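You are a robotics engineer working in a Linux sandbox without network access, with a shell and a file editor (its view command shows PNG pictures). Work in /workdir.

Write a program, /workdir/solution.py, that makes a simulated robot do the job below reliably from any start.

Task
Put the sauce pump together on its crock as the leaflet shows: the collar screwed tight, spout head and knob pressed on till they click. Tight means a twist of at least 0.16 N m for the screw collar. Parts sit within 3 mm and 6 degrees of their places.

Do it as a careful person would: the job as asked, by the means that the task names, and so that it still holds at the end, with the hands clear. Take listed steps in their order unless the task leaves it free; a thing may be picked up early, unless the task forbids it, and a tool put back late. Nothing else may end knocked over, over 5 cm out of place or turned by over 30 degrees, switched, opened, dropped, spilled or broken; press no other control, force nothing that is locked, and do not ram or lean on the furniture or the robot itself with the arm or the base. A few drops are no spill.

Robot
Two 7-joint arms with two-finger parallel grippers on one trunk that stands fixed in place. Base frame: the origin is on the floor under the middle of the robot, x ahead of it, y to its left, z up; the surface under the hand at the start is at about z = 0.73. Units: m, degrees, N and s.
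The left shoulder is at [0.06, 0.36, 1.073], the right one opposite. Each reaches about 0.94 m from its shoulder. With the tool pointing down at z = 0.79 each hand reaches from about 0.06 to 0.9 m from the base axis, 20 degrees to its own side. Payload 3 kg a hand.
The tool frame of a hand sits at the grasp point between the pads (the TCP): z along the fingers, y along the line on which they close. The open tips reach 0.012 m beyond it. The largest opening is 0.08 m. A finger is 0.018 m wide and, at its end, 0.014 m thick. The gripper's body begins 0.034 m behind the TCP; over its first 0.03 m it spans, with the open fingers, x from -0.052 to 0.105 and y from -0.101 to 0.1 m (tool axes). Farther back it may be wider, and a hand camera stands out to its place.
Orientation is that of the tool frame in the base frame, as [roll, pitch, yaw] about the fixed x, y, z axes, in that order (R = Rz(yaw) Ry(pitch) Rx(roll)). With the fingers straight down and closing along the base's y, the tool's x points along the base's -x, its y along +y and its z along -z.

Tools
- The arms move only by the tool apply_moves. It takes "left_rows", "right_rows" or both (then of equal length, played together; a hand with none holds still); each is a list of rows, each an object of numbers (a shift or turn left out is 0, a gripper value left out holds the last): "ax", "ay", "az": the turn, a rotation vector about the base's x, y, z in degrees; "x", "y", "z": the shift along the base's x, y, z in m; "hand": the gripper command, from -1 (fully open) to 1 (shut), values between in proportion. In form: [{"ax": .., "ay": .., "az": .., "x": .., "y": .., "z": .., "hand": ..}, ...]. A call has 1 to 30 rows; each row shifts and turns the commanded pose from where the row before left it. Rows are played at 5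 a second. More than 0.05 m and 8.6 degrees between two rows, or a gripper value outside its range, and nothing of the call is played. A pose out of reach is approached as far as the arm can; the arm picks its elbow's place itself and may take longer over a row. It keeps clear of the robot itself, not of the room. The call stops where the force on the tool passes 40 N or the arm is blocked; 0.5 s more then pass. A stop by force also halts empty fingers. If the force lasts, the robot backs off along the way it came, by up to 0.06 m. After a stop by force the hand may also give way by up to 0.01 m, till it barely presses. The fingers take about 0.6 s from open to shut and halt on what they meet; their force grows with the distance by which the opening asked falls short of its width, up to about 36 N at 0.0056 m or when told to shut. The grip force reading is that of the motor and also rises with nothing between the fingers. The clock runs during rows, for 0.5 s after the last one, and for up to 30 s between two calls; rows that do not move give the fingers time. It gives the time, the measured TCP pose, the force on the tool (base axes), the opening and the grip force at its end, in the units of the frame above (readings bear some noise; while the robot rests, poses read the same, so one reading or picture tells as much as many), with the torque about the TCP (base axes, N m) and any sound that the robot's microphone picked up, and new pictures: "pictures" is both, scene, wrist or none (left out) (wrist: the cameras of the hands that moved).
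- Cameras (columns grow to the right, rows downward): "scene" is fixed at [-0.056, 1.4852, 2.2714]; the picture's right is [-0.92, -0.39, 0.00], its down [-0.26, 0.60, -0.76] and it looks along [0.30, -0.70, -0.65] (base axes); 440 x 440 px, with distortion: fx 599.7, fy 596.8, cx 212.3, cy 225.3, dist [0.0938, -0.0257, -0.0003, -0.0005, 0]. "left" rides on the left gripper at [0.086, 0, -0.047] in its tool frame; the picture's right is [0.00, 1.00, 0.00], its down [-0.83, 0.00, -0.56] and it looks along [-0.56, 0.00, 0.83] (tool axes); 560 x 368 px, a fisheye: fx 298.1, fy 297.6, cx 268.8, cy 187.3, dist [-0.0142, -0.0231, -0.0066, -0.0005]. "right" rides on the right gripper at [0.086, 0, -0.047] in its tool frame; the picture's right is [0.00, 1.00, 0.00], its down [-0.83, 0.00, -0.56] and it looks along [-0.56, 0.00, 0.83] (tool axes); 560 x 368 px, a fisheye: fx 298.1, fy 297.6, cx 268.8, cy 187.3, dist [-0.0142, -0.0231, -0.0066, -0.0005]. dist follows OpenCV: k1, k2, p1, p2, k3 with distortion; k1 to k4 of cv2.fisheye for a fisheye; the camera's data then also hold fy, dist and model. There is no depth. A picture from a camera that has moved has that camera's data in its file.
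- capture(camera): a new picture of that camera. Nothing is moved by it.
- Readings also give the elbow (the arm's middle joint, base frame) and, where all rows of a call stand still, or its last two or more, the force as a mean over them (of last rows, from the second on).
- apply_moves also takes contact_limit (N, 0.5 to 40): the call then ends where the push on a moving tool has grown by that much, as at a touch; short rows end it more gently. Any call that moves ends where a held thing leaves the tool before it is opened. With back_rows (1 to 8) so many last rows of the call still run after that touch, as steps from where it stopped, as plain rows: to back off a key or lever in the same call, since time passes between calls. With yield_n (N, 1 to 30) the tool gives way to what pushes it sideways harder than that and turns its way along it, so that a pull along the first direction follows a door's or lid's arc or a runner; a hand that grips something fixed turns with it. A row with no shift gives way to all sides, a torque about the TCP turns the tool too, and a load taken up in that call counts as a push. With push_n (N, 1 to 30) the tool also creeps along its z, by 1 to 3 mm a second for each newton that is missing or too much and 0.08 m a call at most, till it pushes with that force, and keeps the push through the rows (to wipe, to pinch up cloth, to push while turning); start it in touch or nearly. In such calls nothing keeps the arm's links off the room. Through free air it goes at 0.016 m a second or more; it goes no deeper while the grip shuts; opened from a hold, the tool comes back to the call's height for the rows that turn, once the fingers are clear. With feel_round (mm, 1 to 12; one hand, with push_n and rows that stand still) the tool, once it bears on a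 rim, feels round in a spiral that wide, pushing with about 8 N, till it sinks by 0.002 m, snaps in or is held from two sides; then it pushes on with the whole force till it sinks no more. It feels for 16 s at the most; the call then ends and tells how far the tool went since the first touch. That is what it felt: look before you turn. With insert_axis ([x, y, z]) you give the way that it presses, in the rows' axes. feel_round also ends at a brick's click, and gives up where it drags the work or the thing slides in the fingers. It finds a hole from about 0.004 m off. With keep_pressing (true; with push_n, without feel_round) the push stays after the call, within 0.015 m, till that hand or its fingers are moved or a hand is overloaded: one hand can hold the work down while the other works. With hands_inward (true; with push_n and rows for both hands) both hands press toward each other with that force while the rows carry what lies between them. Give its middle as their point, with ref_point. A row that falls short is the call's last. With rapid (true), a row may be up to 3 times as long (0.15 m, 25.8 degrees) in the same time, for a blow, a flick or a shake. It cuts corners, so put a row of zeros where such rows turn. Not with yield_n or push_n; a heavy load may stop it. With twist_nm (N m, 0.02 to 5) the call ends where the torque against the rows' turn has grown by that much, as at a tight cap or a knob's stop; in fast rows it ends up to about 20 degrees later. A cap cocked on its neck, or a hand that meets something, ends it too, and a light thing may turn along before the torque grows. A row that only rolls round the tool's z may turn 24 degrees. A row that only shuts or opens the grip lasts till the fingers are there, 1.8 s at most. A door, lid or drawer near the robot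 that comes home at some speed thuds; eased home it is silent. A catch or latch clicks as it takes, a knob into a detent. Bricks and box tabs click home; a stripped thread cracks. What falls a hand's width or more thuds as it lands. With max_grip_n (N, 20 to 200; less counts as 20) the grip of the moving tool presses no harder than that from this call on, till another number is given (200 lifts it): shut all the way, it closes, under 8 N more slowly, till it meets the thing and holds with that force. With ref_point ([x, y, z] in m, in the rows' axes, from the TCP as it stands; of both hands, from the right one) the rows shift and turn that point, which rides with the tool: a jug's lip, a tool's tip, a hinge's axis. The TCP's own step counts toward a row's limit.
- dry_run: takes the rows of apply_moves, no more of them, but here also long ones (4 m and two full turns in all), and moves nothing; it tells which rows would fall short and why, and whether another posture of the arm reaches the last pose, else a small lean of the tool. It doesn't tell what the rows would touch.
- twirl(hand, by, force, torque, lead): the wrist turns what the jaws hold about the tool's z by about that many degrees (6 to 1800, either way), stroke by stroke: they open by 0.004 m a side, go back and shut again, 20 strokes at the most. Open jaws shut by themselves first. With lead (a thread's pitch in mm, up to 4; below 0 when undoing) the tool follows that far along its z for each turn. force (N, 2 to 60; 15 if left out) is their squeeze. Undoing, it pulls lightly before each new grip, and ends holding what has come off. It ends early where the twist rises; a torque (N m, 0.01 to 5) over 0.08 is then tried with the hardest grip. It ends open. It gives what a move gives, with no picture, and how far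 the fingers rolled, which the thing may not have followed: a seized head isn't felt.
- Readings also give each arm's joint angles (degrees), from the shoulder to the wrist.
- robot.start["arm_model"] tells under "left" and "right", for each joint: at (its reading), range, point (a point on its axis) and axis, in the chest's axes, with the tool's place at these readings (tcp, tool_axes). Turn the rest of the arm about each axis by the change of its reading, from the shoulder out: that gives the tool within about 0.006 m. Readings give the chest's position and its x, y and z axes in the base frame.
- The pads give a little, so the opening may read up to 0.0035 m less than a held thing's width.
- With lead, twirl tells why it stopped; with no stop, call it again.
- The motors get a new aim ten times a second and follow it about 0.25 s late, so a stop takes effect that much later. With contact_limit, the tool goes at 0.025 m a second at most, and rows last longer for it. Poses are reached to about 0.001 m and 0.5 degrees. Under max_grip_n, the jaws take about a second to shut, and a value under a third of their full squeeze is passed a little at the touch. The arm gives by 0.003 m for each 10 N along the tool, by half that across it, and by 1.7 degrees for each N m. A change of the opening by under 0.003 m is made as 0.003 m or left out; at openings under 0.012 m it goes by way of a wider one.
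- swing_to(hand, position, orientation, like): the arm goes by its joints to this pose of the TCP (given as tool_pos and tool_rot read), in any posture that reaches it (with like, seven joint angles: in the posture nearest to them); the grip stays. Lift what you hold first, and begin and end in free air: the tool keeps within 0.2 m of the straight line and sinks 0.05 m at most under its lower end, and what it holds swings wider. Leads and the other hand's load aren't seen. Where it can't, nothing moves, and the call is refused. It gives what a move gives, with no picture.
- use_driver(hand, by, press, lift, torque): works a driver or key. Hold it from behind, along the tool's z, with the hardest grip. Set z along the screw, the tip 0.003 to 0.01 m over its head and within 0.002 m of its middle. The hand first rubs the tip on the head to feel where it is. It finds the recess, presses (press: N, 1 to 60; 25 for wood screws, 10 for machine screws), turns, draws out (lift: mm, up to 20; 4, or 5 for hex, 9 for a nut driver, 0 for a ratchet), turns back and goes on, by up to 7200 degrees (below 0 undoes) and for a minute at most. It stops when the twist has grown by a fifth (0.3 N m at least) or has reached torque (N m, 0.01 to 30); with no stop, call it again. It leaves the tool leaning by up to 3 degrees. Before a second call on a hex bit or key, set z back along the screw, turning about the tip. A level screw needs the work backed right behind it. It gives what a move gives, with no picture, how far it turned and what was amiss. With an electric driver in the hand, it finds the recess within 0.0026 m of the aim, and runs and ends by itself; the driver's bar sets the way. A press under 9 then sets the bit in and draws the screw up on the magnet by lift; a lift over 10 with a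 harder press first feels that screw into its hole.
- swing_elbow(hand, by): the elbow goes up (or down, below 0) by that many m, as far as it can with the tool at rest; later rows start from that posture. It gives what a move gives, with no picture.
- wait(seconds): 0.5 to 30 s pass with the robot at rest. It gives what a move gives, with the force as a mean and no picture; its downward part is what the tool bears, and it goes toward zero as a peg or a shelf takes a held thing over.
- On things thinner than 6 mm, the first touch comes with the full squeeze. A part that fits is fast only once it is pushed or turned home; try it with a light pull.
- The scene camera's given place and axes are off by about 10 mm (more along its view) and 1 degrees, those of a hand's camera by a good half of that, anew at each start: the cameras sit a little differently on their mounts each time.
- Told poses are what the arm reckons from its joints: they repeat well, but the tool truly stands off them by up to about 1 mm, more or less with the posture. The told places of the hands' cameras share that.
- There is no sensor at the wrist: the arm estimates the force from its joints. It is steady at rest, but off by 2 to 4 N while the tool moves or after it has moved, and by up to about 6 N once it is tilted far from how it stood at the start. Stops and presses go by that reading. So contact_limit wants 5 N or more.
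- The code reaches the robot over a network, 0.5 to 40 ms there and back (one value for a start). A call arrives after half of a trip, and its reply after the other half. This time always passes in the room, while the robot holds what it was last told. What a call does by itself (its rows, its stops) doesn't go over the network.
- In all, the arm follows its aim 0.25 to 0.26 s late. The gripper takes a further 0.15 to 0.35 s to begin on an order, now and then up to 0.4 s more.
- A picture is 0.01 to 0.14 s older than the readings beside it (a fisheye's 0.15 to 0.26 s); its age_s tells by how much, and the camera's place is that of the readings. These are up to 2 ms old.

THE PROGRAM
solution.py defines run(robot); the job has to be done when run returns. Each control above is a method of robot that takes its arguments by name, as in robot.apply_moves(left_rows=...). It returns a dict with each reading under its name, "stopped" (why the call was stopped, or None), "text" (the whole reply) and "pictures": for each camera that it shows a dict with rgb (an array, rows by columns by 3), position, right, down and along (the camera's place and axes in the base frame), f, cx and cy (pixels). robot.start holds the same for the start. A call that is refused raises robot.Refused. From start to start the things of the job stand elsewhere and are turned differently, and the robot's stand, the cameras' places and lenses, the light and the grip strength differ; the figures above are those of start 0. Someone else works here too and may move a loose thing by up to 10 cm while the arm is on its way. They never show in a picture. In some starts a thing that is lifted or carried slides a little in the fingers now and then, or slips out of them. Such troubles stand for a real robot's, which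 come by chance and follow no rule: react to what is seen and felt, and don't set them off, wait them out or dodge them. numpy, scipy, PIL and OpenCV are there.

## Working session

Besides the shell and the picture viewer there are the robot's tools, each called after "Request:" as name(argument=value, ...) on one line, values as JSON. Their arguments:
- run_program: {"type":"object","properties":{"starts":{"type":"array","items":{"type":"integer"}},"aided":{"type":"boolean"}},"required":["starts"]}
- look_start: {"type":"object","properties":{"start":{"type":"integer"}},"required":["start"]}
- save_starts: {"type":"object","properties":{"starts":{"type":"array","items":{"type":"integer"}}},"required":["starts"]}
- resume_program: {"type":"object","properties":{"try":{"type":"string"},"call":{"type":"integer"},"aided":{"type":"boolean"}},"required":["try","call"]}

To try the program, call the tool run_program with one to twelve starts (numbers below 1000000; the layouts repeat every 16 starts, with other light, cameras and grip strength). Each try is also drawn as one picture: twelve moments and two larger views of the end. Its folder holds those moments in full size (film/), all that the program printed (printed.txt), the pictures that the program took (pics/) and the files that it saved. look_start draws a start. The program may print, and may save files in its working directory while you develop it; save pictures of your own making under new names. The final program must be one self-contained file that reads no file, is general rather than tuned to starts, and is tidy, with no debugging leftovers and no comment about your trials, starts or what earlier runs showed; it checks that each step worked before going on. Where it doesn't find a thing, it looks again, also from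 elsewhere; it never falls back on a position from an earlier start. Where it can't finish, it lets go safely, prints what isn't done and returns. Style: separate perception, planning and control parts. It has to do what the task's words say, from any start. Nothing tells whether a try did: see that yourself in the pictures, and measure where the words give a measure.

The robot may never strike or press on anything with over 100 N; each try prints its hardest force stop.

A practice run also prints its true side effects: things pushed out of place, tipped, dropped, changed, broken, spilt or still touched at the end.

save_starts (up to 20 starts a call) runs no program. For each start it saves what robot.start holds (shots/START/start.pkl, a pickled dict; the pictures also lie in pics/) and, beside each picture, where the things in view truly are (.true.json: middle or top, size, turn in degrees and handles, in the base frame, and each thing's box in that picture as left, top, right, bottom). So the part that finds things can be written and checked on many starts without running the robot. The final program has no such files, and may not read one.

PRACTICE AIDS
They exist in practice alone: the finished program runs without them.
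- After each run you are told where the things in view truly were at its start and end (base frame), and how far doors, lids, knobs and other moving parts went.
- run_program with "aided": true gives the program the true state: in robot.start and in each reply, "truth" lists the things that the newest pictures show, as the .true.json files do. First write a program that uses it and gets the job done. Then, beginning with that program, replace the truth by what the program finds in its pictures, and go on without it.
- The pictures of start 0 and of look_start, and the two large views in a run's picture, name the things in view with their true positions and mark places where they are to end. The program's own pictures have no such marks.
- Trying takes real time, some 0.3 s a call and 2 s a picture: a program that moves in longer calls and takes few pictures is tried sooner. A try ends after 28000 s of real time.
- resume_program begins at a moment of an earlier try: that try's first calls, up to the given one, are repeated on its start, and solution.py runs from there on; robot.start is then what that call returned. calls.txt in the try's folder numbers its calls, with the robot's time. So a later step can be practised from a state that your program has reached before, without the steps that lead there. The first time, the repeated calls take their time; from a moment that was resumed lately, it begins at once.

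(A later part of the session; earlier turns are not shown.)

```bash
cd /workdir; cat src/e_plan.py
```

```text
# ======================================================================================
# Planning
# ======================================================================================

@dataclass(frozen=True)
class Step:
    """One step of the leaflet. Heights are those of the part's underside over the crock's."""
    shape: Shape
    guide: Shape    # the fitted part that it goes into or onto
    way: str        # "set", "drop", "screw" or "snap"
    entry: float    # where it comes level with the guide's top
    touch: float    # where it first bears on the pump; for a drop, the height of the finger tips
    seat: float     # where it ends
    width: float    # its width between the fingers
    tips: float     # how far over its underside the finger tips take it
    foot: float = None      # how far from its underside the fingers reach when it has fallen over, at least
    aside: float = 0.0      # how far from its axis the fingers take it


STEPS = (
    Step(LID, CROCK, "set", entry=0.105, touch=0.098, seat=0.098, width=0.040, tips=0.012),
    Step(BARREL, LID, "set", entry=0.126, touch=0.016, seat=0.016, width=0.032, tips=0.116, foot=0.020),
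    Step(BALL, BARREL, "drop", entry=0.143, touch=0.145, seat=0.019, width=0.018, tips=0.002),
    Step(SPRING, BARREL, "drop", entry=0.143, touch=0.145, seat=0.040, width=0.025, tips=0.043, foot=0.019),
    Step(PLUNGER, BARREL, "set", entry=0.143, touch=0.100, seat=0.100, width=0.012, tips=0.056, foot=0.035),
    Step(COLLAR, PLUNGER, "screw", entry=0.188, touch=0.121, seat=0.112, width=0.050, tips=0.023, foot=0.017),
    Step(HEAD, PLUNGER, "snap", entry=0.188, touch=0.181, seat=0.176, width=0.034, tips=0.005, foot=0.011),
    Step(KNOB, HEAD, "snap", entry=0.211, touch=0.203, seat=0.202, width=0.040, tips=0.003, foot=0.006),
)
TOP_GRIPS = {HEAD: replace(STEPS[-2], width=0.009, tips=0.0275),    # only to move a part; the head by its pin
             KNOB: replace(STEPS[-1], tips=0.009)}
WALL_GRIP = Step(CROCK, None, "set", entry=0.0, touch=0.0, seat=0.0, width=0.007, tips=0.087, aside=0.05)
LAST_LOW_STEP = STEPS[4]    # after it the pump is tall enough to hinder the hand
THREAD_PITCH, CROCK_SHIFT = 0.003, 0.036

SIDES = {"left": 1, "right": -1}
DOWN = np.diag([-1.0, 1.0, -1.0])
CAMERA = np.array([0.086, 0.0, -0.047])
FULL_OPENING, GRASP_SLACK, PALM_BEHIND = 0.08, 0.014, 0.034
WRIST_BACK, WRIST_ASIDE, UPPER_ARM, FOREARM, ARM_RADIUS = 0.207, 0.088, 0.327, 0.392, 0.056
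ROLL_RANGE, SWIVEL = (-192.0, 102.0), 28.0
TILTS = (0, 5, -5, 10, -10, 15, -13, -16, 20, 25, 30, 40)
STEEPEST, MEETING_PLACE = 55, np.array([0.55, 0.0, 1.11])
HAND_BOXES = (((-0.021, 0.021), (-0.102, 0.102), (-0.070, -0.034)),     # body
              ((-0.026, 0.026), (-0.102, 0.102), (-0.112, -0.070)),
              ((-0.032, 0.032), (-0.090, 0.090), (-0.160, -0.112)),     # flange
              ((0.070, 0.112), (-0.016, 0.016), (-0.083, -0.034)),      # camera
              ((0.030, 0.070), (-0.008, 0.008), (-0.110, -0.060)),
              ((-0.055, -0.021), (-0.018, 0.018), (-0.112, -0.040)))    # cable


@dataclass(frozen=True)
class Pose:
    """A tool pose with a level closing axis. Yaw isn't wrapped; a tilt over zero raises the camera."""
    pos: np.ndarray
    yaw: float = 0.0
    tilt: float = 0.0

    @property
    def rot(self):
        return turn("ZY", [self.yaw, self.tilt]) @ DOWN

    def shifted(self, shift):
        return replace(self, pos=self.pos + shift)

    def at_height(self, z):
        return self.shifted((z - self.pos[2]) * UP)

    def toward(self, goal, step=0.04):
        """Evenly spaced poses up to a goal, each within a row of the last."""
        shift, yaw, tilt = goal.pos - self.pos, goal.yaw - self.yaw, goal.tilt - self.tilt
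        count = int(max(np.linalg.norm(shift) / step, np.hypot(yaw, tilt) / 7.5)) + 1
        return [Pose(self.pos + share * shift, self.yaw + share * yaw, self.tilt + share * tilt)
                for share in np.arange(1, count + 1) / count]

    def carrying(self, held):
        """Where a body is that has the given pose in the tool frame."""
        return Body(held.shape, self.pos + self.rot @ held.pos, self.rot @ held.rot)


def in_tool(body, pos, rot):
    return Body(body.shape, (body.pos - pos) @ rot, rot.T @ body.rot)


def box_points(boxes, spacing):
    """Points on the faces of boxes."""
    points = []
    for box in boxes:
        sides = [np.linspace(a, b, 2 + int(abs(b - a) / spacing)) for a, b in box]
        grid = np.stack(np.meshgrid(*sides, indexing="ij"), -1)
        outer = np.ones(grid.shape[:3], bool)
        outer[1:-1, 1:-1, 1:-1] = False
        points.append(grid[outer])
    return np.concatenate(points)


def box_gap(points, boxes):
    """How far the points keep from the boxes."""
    low, high = np.min(boxes, 2), np.max(boxes, 2)
    return np.linalg.norm(np.clip(points[:, None], low, high) - points[:, None], axis=2).min()


PALM, OPEN_FINGERS = box_points(HAND_BOXES, 0.011), box_points(finger_boxes(FULL_OPENING), 1.0)


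def shoulder(side):
    return np.array([0.06, 0.36 * SIDES[side], 1.073])


def wrist_roll(side, pose):
    """About the angle that the arm's last joint has at this pose."""
    return SIDES[side] * (pose.yaw - heading(pose.pos - WRIST_BACK * pose.rot[:, 2] - shoulder(side)))


def yaw_for_roll(side, pos, roll):
    return heading(pos - shoulder(side)) + SIDES[side] * roll


def wrist_centre(side, pose):
    axis = pose.rot[:, 2]
    wrist = pose.pos - WRIST_BACK * axis
    back = shoulder(side) - wrist
    return wrist + WRIST_ASIDE * unit(back - axis * np.dot(back, axis))


def spare_reach(side, pose):
    return UPPER_ARM + FOREARM - np.linalg.norm(wrist_centre(side, pose) - shoulder(side))


def arm_balls(side, pose):
    """Middles of the balls that cover the wrist and the forearm, which bulges toward the other arm.
    As the arm picks its elbow's place itself, the wrist may swivel some way round the tool's axis."""
    wrist, axis = wrist_centre(side, pose), pose.rot[:, 2]
    span = min(np.linalg.norm(wrist - shoulder(side)), UPPER_ARM + FOREARM)
    along = unit(wrist - shoulder(side))
    left = unit(np.cross(UP, along))
    ahead = (span ** 2 + UPPER_ARM ** 2 - FOREARM ** 2) / (2 * span)
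    elbow = shoulder(side) + ahead * along + np.sqrt(max(UPPER_ARM ** 2 - ahead ** 2, 0.0)) * np.cross(along, left)
    flange, bulge, balls = pose.pos - WRIST_BACK * axis, -0.085 * SIDES[side] * left, []
    for swivel in Rotation.from_rotvec(np.outer([-SWIVEL, 0.0, SWIVEL], axis), degrees=True):
        joint, cheek = flange + swivel.apply([wrist - flange, wrist + bulge - flange])
        corners = np.array([pose.pos - 0.14 * axis, flange, joint, cheek, (cheek + elbow) / 2, elbow])
        balls.extend(np.linspace(corners[:-1], corners[1:], 5, endpoint=False))
    return np.vstack(balls)


def tip_drop(tilt):
    """How far the finger tips reach below the middle of the pads."""
    return 0.007 * np.cos(np.radians(tilt)) + 0.009 * abs(np.sin(np.radians(tilt)))


def grasp_pose(step, body, yaw, tilt):
    """The tool pose that takes a part. One that lies sets the yaw, give or take half turns."""
    if body.fallen:
        pose = Pose(body.pos, yaw + body.lies * wrap(2 * (body.heading - yaw)) / 2, tilt)
        pose = pose.shifted((step.foot - tip_drop(angle_between(pose.rot[:, 2], body.axis))) * body.axis)
        pose = pose.at_height(max(pose.pos[2], TABLE + 0.0015 + tip_drop(tilt)))
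    else:
        pose = Pose(body.at(step.tips + tip_drop(tilt)), yaw, tilt)
    return pose.shifted(pose.rot @ ([0.0, step.aside, 0.0] - PAD_MIDDLE))


def headroom(body, grasp):
    """How far over a grasp the tool is when the finger tips are level with the part's top."""
    return body.top - grasp.pos[2] + PAD_MIDDLE[2] + tip_drop(grasp.tilt)


def upright_tilt(held):
    """The tilt of the tool that brings a held part upright."""
    axis = DOWN @ held.axis
    return float(-np.degrees(np.arctan2(axis[0], axis[2])))


def holding_pose(held, place, yaw):
    """The tool pose with this yaw that holds a part upright with its underside at a place."""
    pose = Pose(place, yaw, upright_tilt(held))
    return pose.shifted(-pose.rot @ held.pos)


def meeting(side, step, held):
    """The poses at which a hand offers a fallen part and the other takes it by its top; None if they would touch."""
    lean = wrap(upright_tilt(held) + 40) - 40
    toward = -SIDES[side] * (90 if lean < 0 else 130)
    offer = Pose(MEETING_PLACE, toward if lean < 0 else wrap(toward + 180), lean / 2)
    grip = TOP_GRIPS.get(step.shape, step)
    take = Pose(offer.carrying(held).at(grip.tips + tip_drop(0)), wrap(toward + 180), -abs(lean) / 2)
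    take = take.shifted(-take.rot @ PAD_MIDDLE)
    hand = offer.pos + np.vstack([PALM, box_points(finger_boxes(step.width), 0.003)]) @ offer.rot.T
    hand = (hand - take.pos) @ take.rot
    room = min(box_gap(hand, HAND_BOXES) - 0.005, box_gap(hand, finger_boxes(step.width)))
    return (offer, take) if room > 0.001 else None


def release_height(step, held):
    """How high over the crock's underside the held part's is when it is let go or first bears."""
    if step.way != "drop":
        return step.touch
    pose = Pose(held.pos, 0.0, upright_tilt(held))
    return step.touch + (pose.rot @ (held.pos - PAD_MIDDLE))[2] + tip_drop(pose.tilt)


@dataclass
class Transfer:
    """How to take a part and where to bring it: onto the pump, to a better spot or to the other hand."""
    grip: Step
    side: str
    grasp: Pose
    place: Pose
    cost: float
    spot: Body = None


def cheapest(transfers):
    return min(filter(None, transfers), key=lambda transfer: transfer.cost, default=None)


class Planner:
    """Chooses arms and tool poses by a cost that counts tilt, narrow gaps and a stretched arm."""
    AWKWARD, ASKEW = 60, 15

    def __init__(self, scene):
        self.scene = scene
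        self.shunned = []   # (side, pose, extra cost) of poses that turned out badly

    # ---- reach and room

    def travel_height(self, pose, held=None):
        """The height at which the tool and what it holds pass over everything."""
        tallest = max([TABLE + BARREL.height] + [body.top for body in self.scene.bodies()])
        points = [PALM, OPEN_FINGERS] + ([held.surface()] if held else [])
        return tallest + 0.025 - (np.vstack(points) @ pose.rot[2]).min()

    def over(self, pose, held=None):
        return pose.at_height(max(pose.pos[2], self.travel_height(pose, held)))

    def route(self, side, start, goal, held):
        """Poses on the way between two, clear over everything and drawn in where the arm would be too short."""
        poses = [self.over(pose, held) for pose in start.toward(goal, 0.036)[:-1]]
        inward = [unit((shoulder(side) - pose.pos) * [1, 1, 0]) for pose in poses]
        return [pose.shifted(1.2 * max(0.01 - spare_reach(side, pose), 0.0) * way) for pose, way in zip(poses, inward)]

    def strain(self, side, pose, height):
        """The cost of reaching a pose and the place over it at the given height."""
        spare = min(spare_reach(side, pose), spare_reach(side, pose.at_height(height)))
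        roll = wrist_roll(side, pose)
        if (spare < 0.005 or not ROLL_RANGE[0] <= roll <= ROLL_RANGE[1] or abs(pose.tilt) > STEEPEST
                or SIDES[side] * pose.pos[1] < -0.25):
            return np.inf
        shun = sum(cost for arm, bad, cost in self.shunned if arm == side and abs(pose.tilt - bad.tilt) < 4
                   and abs(pose.yaw - bad.yaw) < 12 and np.hypot(*(pose.pos - bad.pos)[:2]) < 0.02)
        return 25000 * max(0.035 - spare, 0.0) ** 2 + 0.02 * abs(roll + 30) + shun

    def crowding(self, side, pose, grip, solids, part):
        """The cost of the hand's and the arm's nearness to the solids, the table, the clutter and the part."""
        def fingers(opening, spacing):
            return pose.pos + box_points(finger_boxes(opening), spacing) @ pose.rot.T

        palm, own = pose.pos + PALM @ pose.rot.T, columns([part])
        hand = np.vstack([palm, fingers(grip.width + GRASP_SLACK, 0.005)])
        near = solids[np.hypot(*(solids[:, :2] - pose.pos[:2]).T) < solids[:, 2] + 0.2]
        room = min(gap(hand, near).min(), gap(arm_balls(side, pose), solids).min() - ARM_RADIUS,
                   palm[:, 2].min() - TABLE, gap(palm, own).min() + 0.005)
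        if part.shape.spout and grip in STEPS:
            jaws = np.vstack([fingers(grip.width - 0.002, 0.003), fingers(grip.width + GRASP_SLACK, 0.003)])
            room = min(room, 2 * gap(jaws, own[own[:, 2] == part.shape.spout[0][0]]).min())
        if room < 0.003:
            return np.inf
        edge, depth = self.scene.clutter.nearness(hand)
        return 2e5 * max(0.016 - room, 0.0) ** 2 + min(2e5 * max(0.012 - edge, 0.0) ** 2, 100) + 1000 * depth

    # ---- grasping and placing

    def grasps(self, grip, body, favoured, tilts=TILTS):
        """Ways to take a part that are in reach and clear, as (cost, side, pose), tilt by tilt."""
        solids = columns(self.scene.bodies(without=body.shape))
        for tilt in tilts:
            height, found = self.travel_height(Pose(body.pos, 0.0, tilt)) + grip.tips, []
            for side, roll in itertools.product(SIDES, np.arange(ROLL_RANGE[0] + 2, ROLL_RANGE[1], 140 if body.lies else 3)):
                pose = grasp_pose(grip, body, yaw_for_roll(side, body.pos, roll), tilt)
                cost = self.strain(side, pose, height)
                if np.isfinite(cost):
                    cost += self.crowding(side, pose, grip, solids, body) + abs(tilt) + 4 * (side != favoured)
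                    found.append((cost, side, pose))
            yield sorted((grasp for grasp in found if np.isfinite(grasp[0])), key=itemgetter(0))

    def placing(self, side, grip, held, goal, askew=np.inf):
        """The best pose to hold a part at a goal, with its cost; missing the goal's heading costs as given."""
        solids = columns(self.scene.bodies(without=held.shape))
        solids = solids[(np.hypot(*(solids[:, :2] - goal.pos[:2]).T) > 0.006) | (solids[:, 2] > goal.shape.radius + 0.02)]
        yaws = [(yaw_for_roll(side, goal.pos, roll), 0.0) for roll in np.arange(ROLL_RANGE[0] + 10, ROLL_RANGE[1], 15)]
        if held.shape.spout:
            aligned = wrap(goal.heading - holding_pose(held, goal.pos, 0.0).carrying(held).heading)
            yaws = [(aligned + turns, 0.0) for turns in (-360, 0, 360)] + [(yaw, askew) for yaw, _ in yaws]
        poses = [(holding_pose(held, goal.pos, yaw), extra) for yaw, extra in yaws]
        height, best = self.travel_height(poses[0][0], held), (np.inf, None)
        for cost, pose in sorted(((self.strain(side, pose, height) + extra, pose) for pose, extra in poses), key=itemgetter(0)):
            if cost < best[0]:
                best = min(best, (cost + self.crowding(side, pose, grip, solids, pose.carrying(held)), pose), key=itemgetter(0))
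        return best

    def fitting(self, side, step, held):
        """The best pose to hold a part on the pump, with its cost. A spout can be turned afterwards."""
        place = self.scene.fitted(step.guide).pos * [1, 1, 0] + (TABLE + release_height(step, held)) * UP
        return self.placing(side, step, held, Body(step.shape, place, turn("z", self.scene.label)), self.ASKEW)

    def direct(self, step, body, favoured):
        """The best way to bring a part onto the pump in one grasp, or None."""
        best, placings = None, {}
        for tilt, grasps in zip(TILTS, self.grasps(step, body, favoured)):
            for cost, side, pose in grasps:
                if best and cost >= best.cost:
                    break
                key = (side, pose.tilt, pose.yaw if step.shape.spout else 0)
                if key not in placings:
                    placings[key] = self.fitting(side, step, in_tool(body, pose.pos, pose.rot))
                more, place = placings[key]
                best = cheapest([best, place and Transfer(step, side, pose, place, cost + more)])
            if best and best.cost <= abs(tilt) + 5:
                break
        return best

    def gatherings(self, step, favoured):
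        """Ways to take a fallen part so that the other hand can take it over, the best first."""
        body = self.scene.loose[step.shape]
        grips = [replace(step, foot=foot) for foot in np.arange(step.foot, step.tips - 0.005, 0.015)] or [step]
        grasps = [(cost + 150 * abs(grip.foot - step.shape.height / 2), grip, side, pose) for grip in grips
                  for found in self.grasps(grip, body, favoured) for cost, side, pose in found]
        for cost, grip, side, pose in sorted(grasps, key=itemgetter(0)):
            poses = meeting(side, grip, in_tool(body, pose.pos, pose.rot))
            if poses:
                yield Transfer(grip, side, pose, poses[0], cost)

    def free_spots(self, shape):
        """Roomy places on the table near the middle of the work area, the best first."""
        spots, solids = table_grid(((0.50, 0.76), (-0.24, 0.25)), 0.02).reshape(-1, 3), columns(self.scene.bodies(without=shape))
        room = np.minimum(gap(spots, solids), self.scene.clutter.lookup(self.scene.clutter.room, spots))
        merit = np.minimum(room, 0.11) - 0.15 * np.hypot(spots[:, 0] - 0.6, spots[:, 1])
        for i in np.argsort(-merit)[:32:2]:
            for degrees in range(0, 360, 45) if shape.spout else [0]:
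                spot = on_table(shape, spots[i], degrees)
                foot = spot.surface()
                if min(gap(foot, solids).min(), self.scene.clutter.lookup(self.scene.clutter.room, foot).min()) > 0.025:
                    yield spot

    def setting_aside(self, side, grip, held):
        """A free spot for the held part and the pose that puts it there, or None."""
        options = [(*self.placing(side, grip, held, spot), spot) for spot in itertools.islice(self.free_spots(held.shape), 16)]
        _, place, spot = min(options, key=itemgetter(0), default=(np.inf, None, None))
        return place and (spot, place)

    def foresee(self, step):
        """A planner for the scene as it will be at a later step."""
        later = copy.copy(self)
        scene = later.scene = copy.copy(self.scene)
        scene.pump, scene.loose = list(scene.pump), dict(scene.loose)
        for earlier in STEPS[:STEPS.index(step)]:
            if scene.loose.pop(earlier.shape, None):
                scene.pump.append(Body(earlier.shape, scene.pump[0].pos + earlier.seat * UP, turn("z", scene.label)))
        return later

    def by_way_of_table(self, step, favoured):
        """The best way to move a part now to a spot from where it can go on in its turn, or None."""
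        body, later, best = self.scene.loose[step.shape], self.foresee(step), None
        grips = [step, TOP_GRIPS[HEAD]] if step.shape is HEAD else [step]
        grasps = [(cost + 15 * (grip is not step), grip, side, pose) for grip in grips
                  for found in self.grasps(grip, body, favoured) for cost, side, pose in found[:3]]
        grasps = sorted(grasps, key=itemgetter(0))[:6]
        for spot in itertools.islice(self.free_spots(step.shape), 12) if grasps else ():
            later.scene.loose[step.shape] = spot
            onward = later.direct(step, spot, favoured)
            for cost, grip, side, pose in grasps if onward else ():
                more, place = self.placing(side, grip, in_tool(body, pose.pos, pose.rot), spot)
                best = cheapest([best, place and Transfer(grip, side, pose, place, cost + more + onward.cost + 15, spot)])
            if best and best.cost < grasps[0][0] + 0.65 * self.AWKWARD:
                break
        return best

    def transfer(self, step, favoured, relay=True):
        """The way to get a part onto the pump in its turn: directly, or first to a better spot. None if there is none."""
        best = self.foresee(step).direct(step, self.scene.loose[step.shape], favoured)
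        if not best or relay and best.cost > self.AWKWARD:
            best = cheapest([best, self.by_way_of_table(step, favoured)])
        return best

    # ---- making room

    def hardship(self, step):
        """What a step is going to cost at best. The late parts can be moved before the plunger goes in."""
        if step.way == "screw" and not self.foresee(STEPS[-1]).screwing():
            return np.inf
        best = self.foresee(min(step, LAST_LOW_STEP, key=STEPS.index)).transfer(step, None)
        best = best or self.foresee(step).transfer(step, None)
        return best.cost if best else np.inf

    def making_room(self):
        """If the crock stands too much in the way or too far off: the arm, grasp and small shift that help most."""
        costs = {step: self.hardship(step) for step in STEPS}
        crock, best, bound = self.scene.pump[0], None, max(costs.values()) - self.AWKWARD
        trace("hardship", [round(c) if np.isfinite(c) else c for c in costs.values()])  # DEV
        if bound < self.AWKWARD:
            return None
        grasps = sorted(itertools.chain.from_iterable(self.grasps(WALL_GRIP, crock, None, TILTS[:6])), key=itemgetter(0))
        solids, clutter = columns(self.scene.loose.values()), self.scene.clutter
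        for shift in (CROCK_SHIFT * turn("z", degrees)[:, 0] for degrees in (180, 150, 210, 120, 240, 90, 270, 60, 300)):
            later, wall = self.foresee(STEPS[0]), crock.shifted(shift).surface()
            later.scene.pump = [crock.shifted(shift)]
            way = next(((side, pose, shift) for _, side, pose in grasps if np.isfinite(
                self.strain(side, pose.shifted(shift), self.travel_height(pose))
                + self.crowding(side, pose.shifted(shift), WALL_GRIP, solids, crock.shifted(shift)))), None)
            if way and min(gap(wall, solids).min(), clutter.lookup(clutter.room, wall).min()) > 0.008:
                under = list(itertools.takewhile(lambda cost: cost < bound, map(later.hardship, sorted(costs, key=costs.get)[::-1])))
                if len(under) == len(STEPS):
                    best, bound = way, max(under) - 10
                    if bound < self.AWKWARD:
                        break
        trace("room", best, bound)  # DEV
        return best

    # ---- working on the pump

    def turning(self, step, twist, favoured):
        """A grasp on the pump's top part, as (side, pose, twist), with as much of the twist as the wrist allows."""
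        body = self.scene.fitted(step.shape)
        for share in (1.0, 0.5, 0.25):
            for _, side, pose in itertools.chain.from_iterable(self.grasps(step, body, favoured)):
                on_the_way = pose.toward(grasp_pose(step, body, pose.yaw + share * twist, pose.tilt))
                if all(np.isfinite(self.strain(side, later, self.travel_height(pose))) for later in on_the_way):
                    return side, pose, share * twist
        return None

    def screwing(self):
        """The arm that best reaches the collar from straight above, or None."""
        collar = self.scene.fitted(COLLAR)
        poses = {side: Pose(collar.at(0.04), yaw_for_roll(side, collar.pos, -30)) for side in SIDES}
        costs = {side: self.strain(side, pose, self.travel_height(pose)) for side, pose in poses.items()}
        side = min(costs, key=costs.get)
        return side if np.isfinite(costs[side]) else None

    def looking(self, point, azimuths, sides, distance, tilts):
        """The arm and pose to look at a point from about one of the given azimuths and a distance, or None."""
        options, heights = [], {tilt: self.travel_height(Pose(point, 0.0, tilt)) for tilt in tilts}
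        for side, azimuth, swerve, tilt, nearer in itertools.product(
                sides, azimuths, (0, 20, -20, 45, -45, 90, -90, 135, -135), tilts, (0.0, min(distance, 0.04))):
            yaw = yaw_for_roll(side, point, -45)
            pose = Pose(point, yaw + wrap(azimuth + swerve - 180 - yaw), tilt)
            pose = pose.shifted(-pose.rot @ CAMERA - (distance - nearer) * turn("z", pose.yaw)[:, 0])
            pose = pose.at_height(max(heights[tilt], point[2] + 0.04))
            cost = self.strain(side, pose, pose.pos[2]) + abs(swerve) / 2 + abs(tilt) + 200 * nearer
            if np.isfinite(cost):
                depth = self.scene.clutter.nearness(pose.pos + PALM @ pose.rot.T)[1]
                options.append((cost + 1000 * depth + 12 * (side != sides[0]), side, pose))
        return min(options, key=itemgetter(0))[1:] if options else None
```

```bash
cd /workdir; sed -n 1,360p src/f_ctrl.py
```

```text
# ======================================================================================
# Control
# ======================================================================================

class Setback(Exception):
    """Something went otherwise than planned, perhaps on the way to a pose."""

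    def __init__(self, reason, pose=None):
        super().__init__(reason)
        self.pose = pose


class Moved(Setback):
    """A thing isn't where it was."""


def as_rows(steps):
    return [dict(zip(("x", "y", "z", "ax", "ay", "az"), map(float, step))) for step in steps]


def hand_command(opening):
    return 1 - 2 * min(opening, FULL_OPENING) / FULL_OPENING


class Arm:
    """One arm with its gripper and wrist camera."""
    STRAIGHT = [-20, -38, 0, 153, 0, 65, -20]

    def __init__(self, robot, side):
        self.robot, self.side, self.mount = robot, side, Mount()
        self.held = None    # the part between the fingers, in the tool frame
        self.grip, self.held_width, self.held_looks = None, 0.0, None
        self.sounds = []
        self.read(robot.start)

    def read(self, reply):
        def get(name):
            return np.array(reply[f"{self.side}_{name}"])

        self.pos, self.rot = get("tool_pos"), Rotation.from_euler("xyz", get("tool_rot"), degrees=True).as_matrix()
        self.force, self.torque, self.opening = get("force"), get("ft_torque"), float(get("grip_width"))
        self.joints, self.reply = get("joint angles"), reply
        self.sounds += [line for line in reply.get("text", "").splitlines() if line.startswith("heard")]

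    @property
    def pose(self):
        level, about = self.rot @ DOWN, yaw_for_roll(self.side, self.pos, self.joints[6])
        tilt = np.degrees(np.arctan2(-level[2, 0], level[2, 2]))
        return Pose(self.pos, about + wrap(heading(level[:, 1]) - 90 - about), tilt)

    @property
    def load(self):
        """Where the held part is, or None."""
        return self.held and Body(self.held.shape, self.pos + self.rot @ self.held.pos, self.rot @ self.held.rot)

    @property
    def twisted(self):
        """Whether the elbow has wandered aside, which narrows the reach."""
        return abs(self.joints[2]) > 35

    @property
    def clicked(self):
        return any("snap" in line or "click" in line for line in self.sounds)

    def steps_through(self, poses):
        """The shifts and turns that lead from the present pose through the given ones."""
        return np.array([np.r_[b.pos - a.pos, Rotation.from_matrix(b.rot @ a.rot.T).as_rotvec(degrees=True)]
                         for a, b in zip([self] + poses, poses)])

    def reaches(self, poses):
        """Asks the robot whether the arm could go through at most thirty poses."""
        reply = self.robot.dry_run(**{f"{self.side}_rows": as_rows(self.steps_through(poses))})
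        return "fall short" not in reply["text"]

    def play(self, rows, **options):
        """Plays rows; tells whether they all ran. Raises if the held part is lost on the way."""
        for start in range(0, len(rows), 30):
            self.read(self.robot.apply_moves(**{f"{self.side}_rows": rows[start:start + 30]}, **options))
            if self.held and (self.opening < self.held_width - 0.005 or "left the tool" in str(self.reply["stopped"])):
                trace("SLIP", self.load.pos, self.opening, self.held_width)  # DEV
                name, self.held = self.held.shape.name, None
                raise Setback(f"the {name} slipped out of the fingers")
            if self.reply["stopped"]:
                return False
        return True

    def move(self, goal, step=0.04, via=(), opening=None, **options):
        """Goes to a pose, straight or by way of others; tells whether nothing stopped it."""
        corners = [self.pose, *via, goal]
        steps = self.steps_through([pose for a, b in zip(corners, corners[1:]) for pose in a.toward(b, step)])
        counts = 1 + (np.linalg.norm(steps[:, 3:], axis=1) / 8.5).astype(int)
        rows = as_rows(np.repeat(steps / counts[:, None], counts, axis=0))
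        if opening is not None and not self.held:
            rows[0]["hand"] = hand_command(opening)
        return self.play(rows, **options)

    def go(self, goal, step=0.04, via=(), exact=True, **options):
        """Goes to a pose through what should be free air."""
        for attempt in range(3):
            if not self.move(goal, step, () if attempt else via, **options):
                raise Setback(f"the {self.side} arm was stopped: {self.reply['stopped']}", goal)
            if not exact or np.linalg.norm(self.pos - goal.pos) < 0.003 and abs(self.pose.yaw - goal.yaw) < 2:
                return
        raise Setback(f"the {self.side} arm doesn't reach {goal.pos.round(3)}", goal)

    def straighten(self, goal):
        """Goes to a pose close by, into the posture with the elbow over the arm."""
        angles = Rotation.from_matrix(goal.rot).as_euler("xyz", degrees=True)
        trace("STRAIGHTEN", self.side, self.joints)  # DEV
        with contextlib.suppress(self.robot.Refused):
            self.read(self.robot.swing_to(hand=self.side, position=goal.pos.tolist(), orientation=angles.tolist(),
                                          like=self.STRAIGHT))
        trace("   to", self.joints, self.pos)  # DEV

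    def rest(self, rows=2, **options):
        self.play([{"x": 0.0}] * rows, **options)

    def back_off(self, distance=0.06):
        self.move(self.pose.shifted(-distance * self.rot[:, 2]), step=0.01)

    def close_on(self, goal, width, depth, way=UP):
        """Slips the open fingers over a part, coming from one way, and closes them."""
        for distance in (depth + 0.006, 0.004):
            self.go(goal.shifted(distance * way), step=0.004, contact_limit=9)
        self.move(goal, step=0.004, contact_limit=9)
        self.shut(width)
        trace("  grip", self.opening, (self.pos - goal.pos).round(4) * 1000, self.force)  # DEV

    def shut(self, width):
        """Closes the fingers on something that should be this wide."""
        self.play([{"hand": 1.0}])
        if abs(self.opening - width + 0.001) > 0.0035:
            raise Setback(f"the fingers closed to {self.opening:.4f} m instead of {width} m")

    def open(self, opening):
        self.held = None
        self.play([{"hand": hand_command(opening)}])

    def hold(self, body, grip):
        """Notes that the fingers have closed on a part, and how it looks there."""
        self.held, self.grip, self.held_width = in_tool(body, self.pos, self.rot), grip, self.opening
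        self.held_looks = portrait(body, self.look())

    def look(self):
        self.rest(pictures="wrist")
        note_view(self)  # DEV
        return View(self.reply["pictures"][self.side], self.mount, self.pos, self.rot, self.opening, self.load)

    def snap(self, depth):
        """Presses down, at most so deep, till something clicks, then eases the push; tells whether it clicked."""
        rest, start, pressed = self.force, self.pos[2], 0.0
        while not self.clicked and pressed < 0.018 and start - self.pos[2] < depth:
            push = self.force - rest
            if push[2] > 30 or np.hypot(*push[:2]) > 12:
                break
            self.play([{"z": -0.001}])
            pressed += 0.001
        trace("  snap", self.sounds, round(pressed, 3), round(start - self.pos[2], 4), round(depth, 4), rest, self.force)  # DEV
        self.play([{"z": float(pressed - (start - self.pos[2])) / 4}] * 4)
        return self.clicked

    def bear_down(self, push, drawn_in):
        """Takes up a lasting push. The arm bows outward under a push, so it is drawn in by as much."""
        inward = unit((shoulder(self.side) - self.pos) * [1, 1, 0])
        self.play(as_rows(np.outer([0.5, 0.5, 0.0, 0.0, 0.0], drawn_in * inward)), push_n=push, keep_pressing=True)

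    def stroke(self, free, most):
        """Turns the gripped collar clockwise, pressing so that the lid doesn't turn along: briskly for the
        free angle, then feeling the twist. Gives the angle turned and whether the collar came tight."""
        press = {"push_n": 22, "keep_pressing": True}
        turned, twists, tight = 7.5 * int(np.clip(free, 0, most) / 7.5), [0.0], False
        self.bear_down(press["push_n"], 0.0018)
        self.play([{"az": -7.5}] * round(turned / 7.5), **press)
        yaws = [true_yaws()]  # DEV
        while turned + 6 <= most and not tight:
            angle = 3.0 if max(twists) > 0.22 else 6.0
            self.play([{"az": -angle}], **press)
            yaws.append(true_yaws())  # DEV
            turned += angle
            twists.append(self.torque[2])
            tight = sum(twists[-8:]) / 8 > 0.28 or sum(twists[-16:]) / 16 > 0.21
        trace("  stroke", round(free), turned, tight, self.pos[2], " ".join(f"{t * 100:.0f}" for t in twists[1:]))  # DEV
        trace("    yaws collar, lid, crock", *(" ".join(f"{a:.0f}" for a in row) + " |" for row in wrap(np.diff(yaws, axis=0).T)))  # DEV
        self.bear_down(1, -0.0018)
        return turned, tight


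class Job:
    """Carries out the leaflet's steps, checking each, and starts a step anew after a setback."""
    STATIONS = ((0.52, 0.24, 15, 10), (0.72, 0.14, 18, 0), (0.66, 0.26, -80, 0),    # x, y, wrist roll, tilt
                (0.76, 0.24, -140, 0), (0.52, 0.0, 38, 10), (0.66, 0.02, 102, 0))
    RETAKES = ((0.0, 0.0, 0, WORK_AREA), (-0.04, 0.04, -22, WORK_AREA), (-0.06, 0.14, -42, WIDE_AREA))
    PROBES = np.array([(0, 0), (0, 0), (1, 0), (-1, 0), (0, 1), (0, -1), (2, 0), (-2, 0)]) * 0.0013
    OVERHEAD = 1.0
    TRIES = 5

    def __init__(self, robot):
        self.arms = {side: Arm(robot, side) for side in SIDES}
        self.arm = self.arms["right"]
        self.scene = Scene()
        self.planner = Planner(self.scene)
        self.todo = list(STEPS)
        self.relayed, self.placed, self.snapped = set(), set(), set()
        self.room_made = False
        self.handled = None     # the part last touched, which may have fallen over
        self.offered = False    # whether the present step's part has been over the pump
        self.bore = None        # how strongly a part showed in the barrel before it was dropped in

    # ---- getting about

    def rise(self, least=0.0):
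        pose = self.arm.pose
        height = max(self.planner.travel_height(pose, self.arm.held), least)
        if pose.pos[2] < height - 0.003:
            self.arm.move(pose.at_height(min(pose.pos[2] + 0.02, height)), step=0.01)
            self.arm.move(pose.at_height(height))

    def travel(self, goal, opening=None, exact=True):
        """Brings the tool over a pose, clear of everything on the way."""
        self.rise()
        arm = self.arm
        goal = self.planner.over(goal, arm.held)
        arm.go(goal, via=self.planner.route(arm.side, arm.pose, goal, arm.held), exact=exact, opening=opening)

    def park(self):
        aside = Pose(np.array([0.38, 0.48 * SIDES[self.arm.side], 1.08]))
        self.rise(self.OVERHEAD - 0.02)
        self.travel(aside, FULL_OPENING, exact=False)
        if self.arm.twisted and not self.arm.held:
            self.arm.straighten(aside)

    def use(self, side):
        if side != self.arm.side or self.arm.twisted and not self.arm.held:
            self.park()
        self.arm = self.arms[side]
        return self.arm

    @property
    def holder(self):
        return next((arm for arm in self.arms.values() if arm.held), None)

    # ---- looking

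    def look_at(self, point, azimuths, distance=CAMERA[0], tilts=(0, 15, -15), sides=None):
        sides = sides or sorted(SIDES, key=lambda side: side != self.arm.side)
        way = self.planner.looking(point, azimuths, sides, distance, tilts)
        if way is None:
            raise Setback(f"no camera gets a view of {point.round(3)}")
        self.use(way[0])
        self.travel(way[1], FULL_OPENING)
        return self.arm.look()

    def overview(self, ahead, aside, swerve):
        """Pictures of the whole table from both cameras."""
        views = []
        for side in sorted(SIDES, key=lambda side: side == self.arm.side):
            self.use(side)
            for x, y, roll, tilt in self.STATIONS:
                station = np.array([x + ahead, SIDES[side] * (y + aside), self.OVERHEAD])
                self.travel(Pose(station, yaw_for_roll(side, station, roll + swerve), tilt), FULL_OPENING, exact=False)
                views.append(self.arm.look())
        return views

    def survey(self):
        """Finds the pump and the parts still to be fitted, looking again from other places if one is missing."""
        for *offsets, area in self.RETAKES:
            views, held = self.overview(*offsets), self.holder and self.holder.held.shape
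            if self.offered and not held and self.scene.find_pump(views) > PRESENT:
                self.confirm(self.todo[0])
            shapes = [step.shape for step in self.todo if step not in self.placed and step.shape is not held]
            complete = self.scene.take_stock(views, shapes, area, self.handled)
            for body in self.scene.bodies(): compare("survey", body)  # DEV
            if complete:
                self.offered = False
                return
        missing = [shape for shape in shapes if shape not in self.scene.loose] + [CROCK]
        raise Setback(f"the {missing[0].name} is nowhere to be seen")

    def check_loose(self, shape, views):
        """Measures a loose part in the newest picture, and in all of them if they agree."""
        before, others = self.scene.loose[shape], self.scene.bodies(without=shape)
        score, body = measure_resting(before, views[-1:], others)
        compare(f"rest {score:.2f}", body)  # DEV
        if score < PRESENT - 0.05:
            raise Moved(f"the {shape.name} isn't where it was")
        if len(views) > 1 and np.linalg.norm(body.pos - before.pos) < 0.004:
            body = measure_resting(body, views, others)[1]
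            compare(f"  both", body)  # DEV
        self.scene.loose[shape] = body.shifted((before.pos - body.pos) * UP)
        return self.scene.loose[shape]

    def check_pump(self, view):
        score = self.scene.measure_pump([view])
        compare(f"pump {score:.2f}", self.scene.pump[-1])  # DEV
        if score < PRESENT:
            raise Moved("the crock isn't where it was")

    def check_held(self, view, doubt=0.001):
        """Measures the held part and takes that over if its underside or its lean has changed beyond doubt."""
        arm = self.arm
        score, body = measure_held(arm.load, arm.held_looks, view)
        held = in_tool(body, arm.pos, arm.rot)
        slid, swung = held.pos - arm.held.pos, upright_tilt(held) - upright_tilt(arm.held)
        compare(f"  held {score:.2f} d {(slid * 1000).round(1)} swing {swung:.1f} nominal", arm.load)  # DEV
        if score > PRESENT - 0.05 and (abs(slid[0]) > doubt or abs(slid[2]) > 1.5 * doubt or abs(swung) > 1500 * doubt):
            arm.held = held
            compare("  ADOPTED", arm.load)  # DEV

    def read_label(self):
        """Looks at the crock's label from both sides and measures its heading; gives the pictures."""
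        views = []
        for aside in (35, -35, 125, -125):
            views.append(self.look_at(self.scene.pump[0].pos, [self.scene.label + aside], 0.18))
            self.check_pump(views[-1])
            label, clarity = find_label(self.scene.pump[0], views, self.scene.loose.values())
            trace("  label", label, round(clarity, 2), truth_label())  # DEV
            if len(views) > 1 and clarity > 0.4:
                self.scene.label = label
                return views
        raise Setback("the crock's label can't be made out")

    def peer(self, shape):
        """Looks straight down the barrel, from the same place each time; tells how strongly a part shows there."""
        barrel = self.scene.fitted(BARREL)
        sides = sorted(SIDES, key=lambda side: -SIDES[side] * barrel.pos[1])
        view = self.look_at(barrel.at(BARREL.height), range(0, 360, 45), 0.0, [18], sides)
        self.check_pump(view)
        trace("  bore", shape.name, round(float(bore_sign(shape, self.scene.fitted(BARREL), view)), 3))  # DEV
        return bore_sign(shape, self.scene.fitted(BARREL), view)

    def shows_on_pump(self, step):
        """Looks from up to three sides whether the step's part sits on the pump, and if so adds it to the scene."""
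        height = TABLE + (step.touch if step.way == "screw" else step.seat)
        body = Body(step.shape, self.scene.fitted(step.guide).pos * [1, 1, 0] + height * UP, turn("z", self.scene.label))
        top, azimuth, views = body.at(step.shape.height), self.arm.pose.yaw + 180, []
        self.rise(top[2] + 0.04)
        for aside in (0, 120, -120):
            views.append(self.look_at(top, [azimuth + aside]))
            if self.scene.note_fitted(body, views, 0.003 + (step.touch - step.seat) * (step.way == "snap")):
                return True
        return False

    def confirm(self, step):
        """Tells whether the step's part has come to its place, and notes that."""
        if self.peer(step.shape) > self.bore + 0.09 if step.way == "drop" else self.shows_on_pump(step):
            self.placed.add(step)
            self.offered, self.handled = False, None
        return step in self.placed

    # ---- taking and putting down

    def bears_out(self, transfer):
        """Asks the robot whether the arm reaches along a transfer; a pose that it doesn't is shunned from now on."""
        arm, planner, body = self.use(transfer.side), self.planner, self.scene.loose[transfer.grip.shape]
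        start, poses, held = planner.over(arm.pose), [], None
        for goal in (transfer.grasp, transfer.place):
            way = planner.route(arm.side, start, planner.over(goal, held), held)
            poses += [start, *way[::1 + len(way) // 10], planner.over(goal, held), goal]
```

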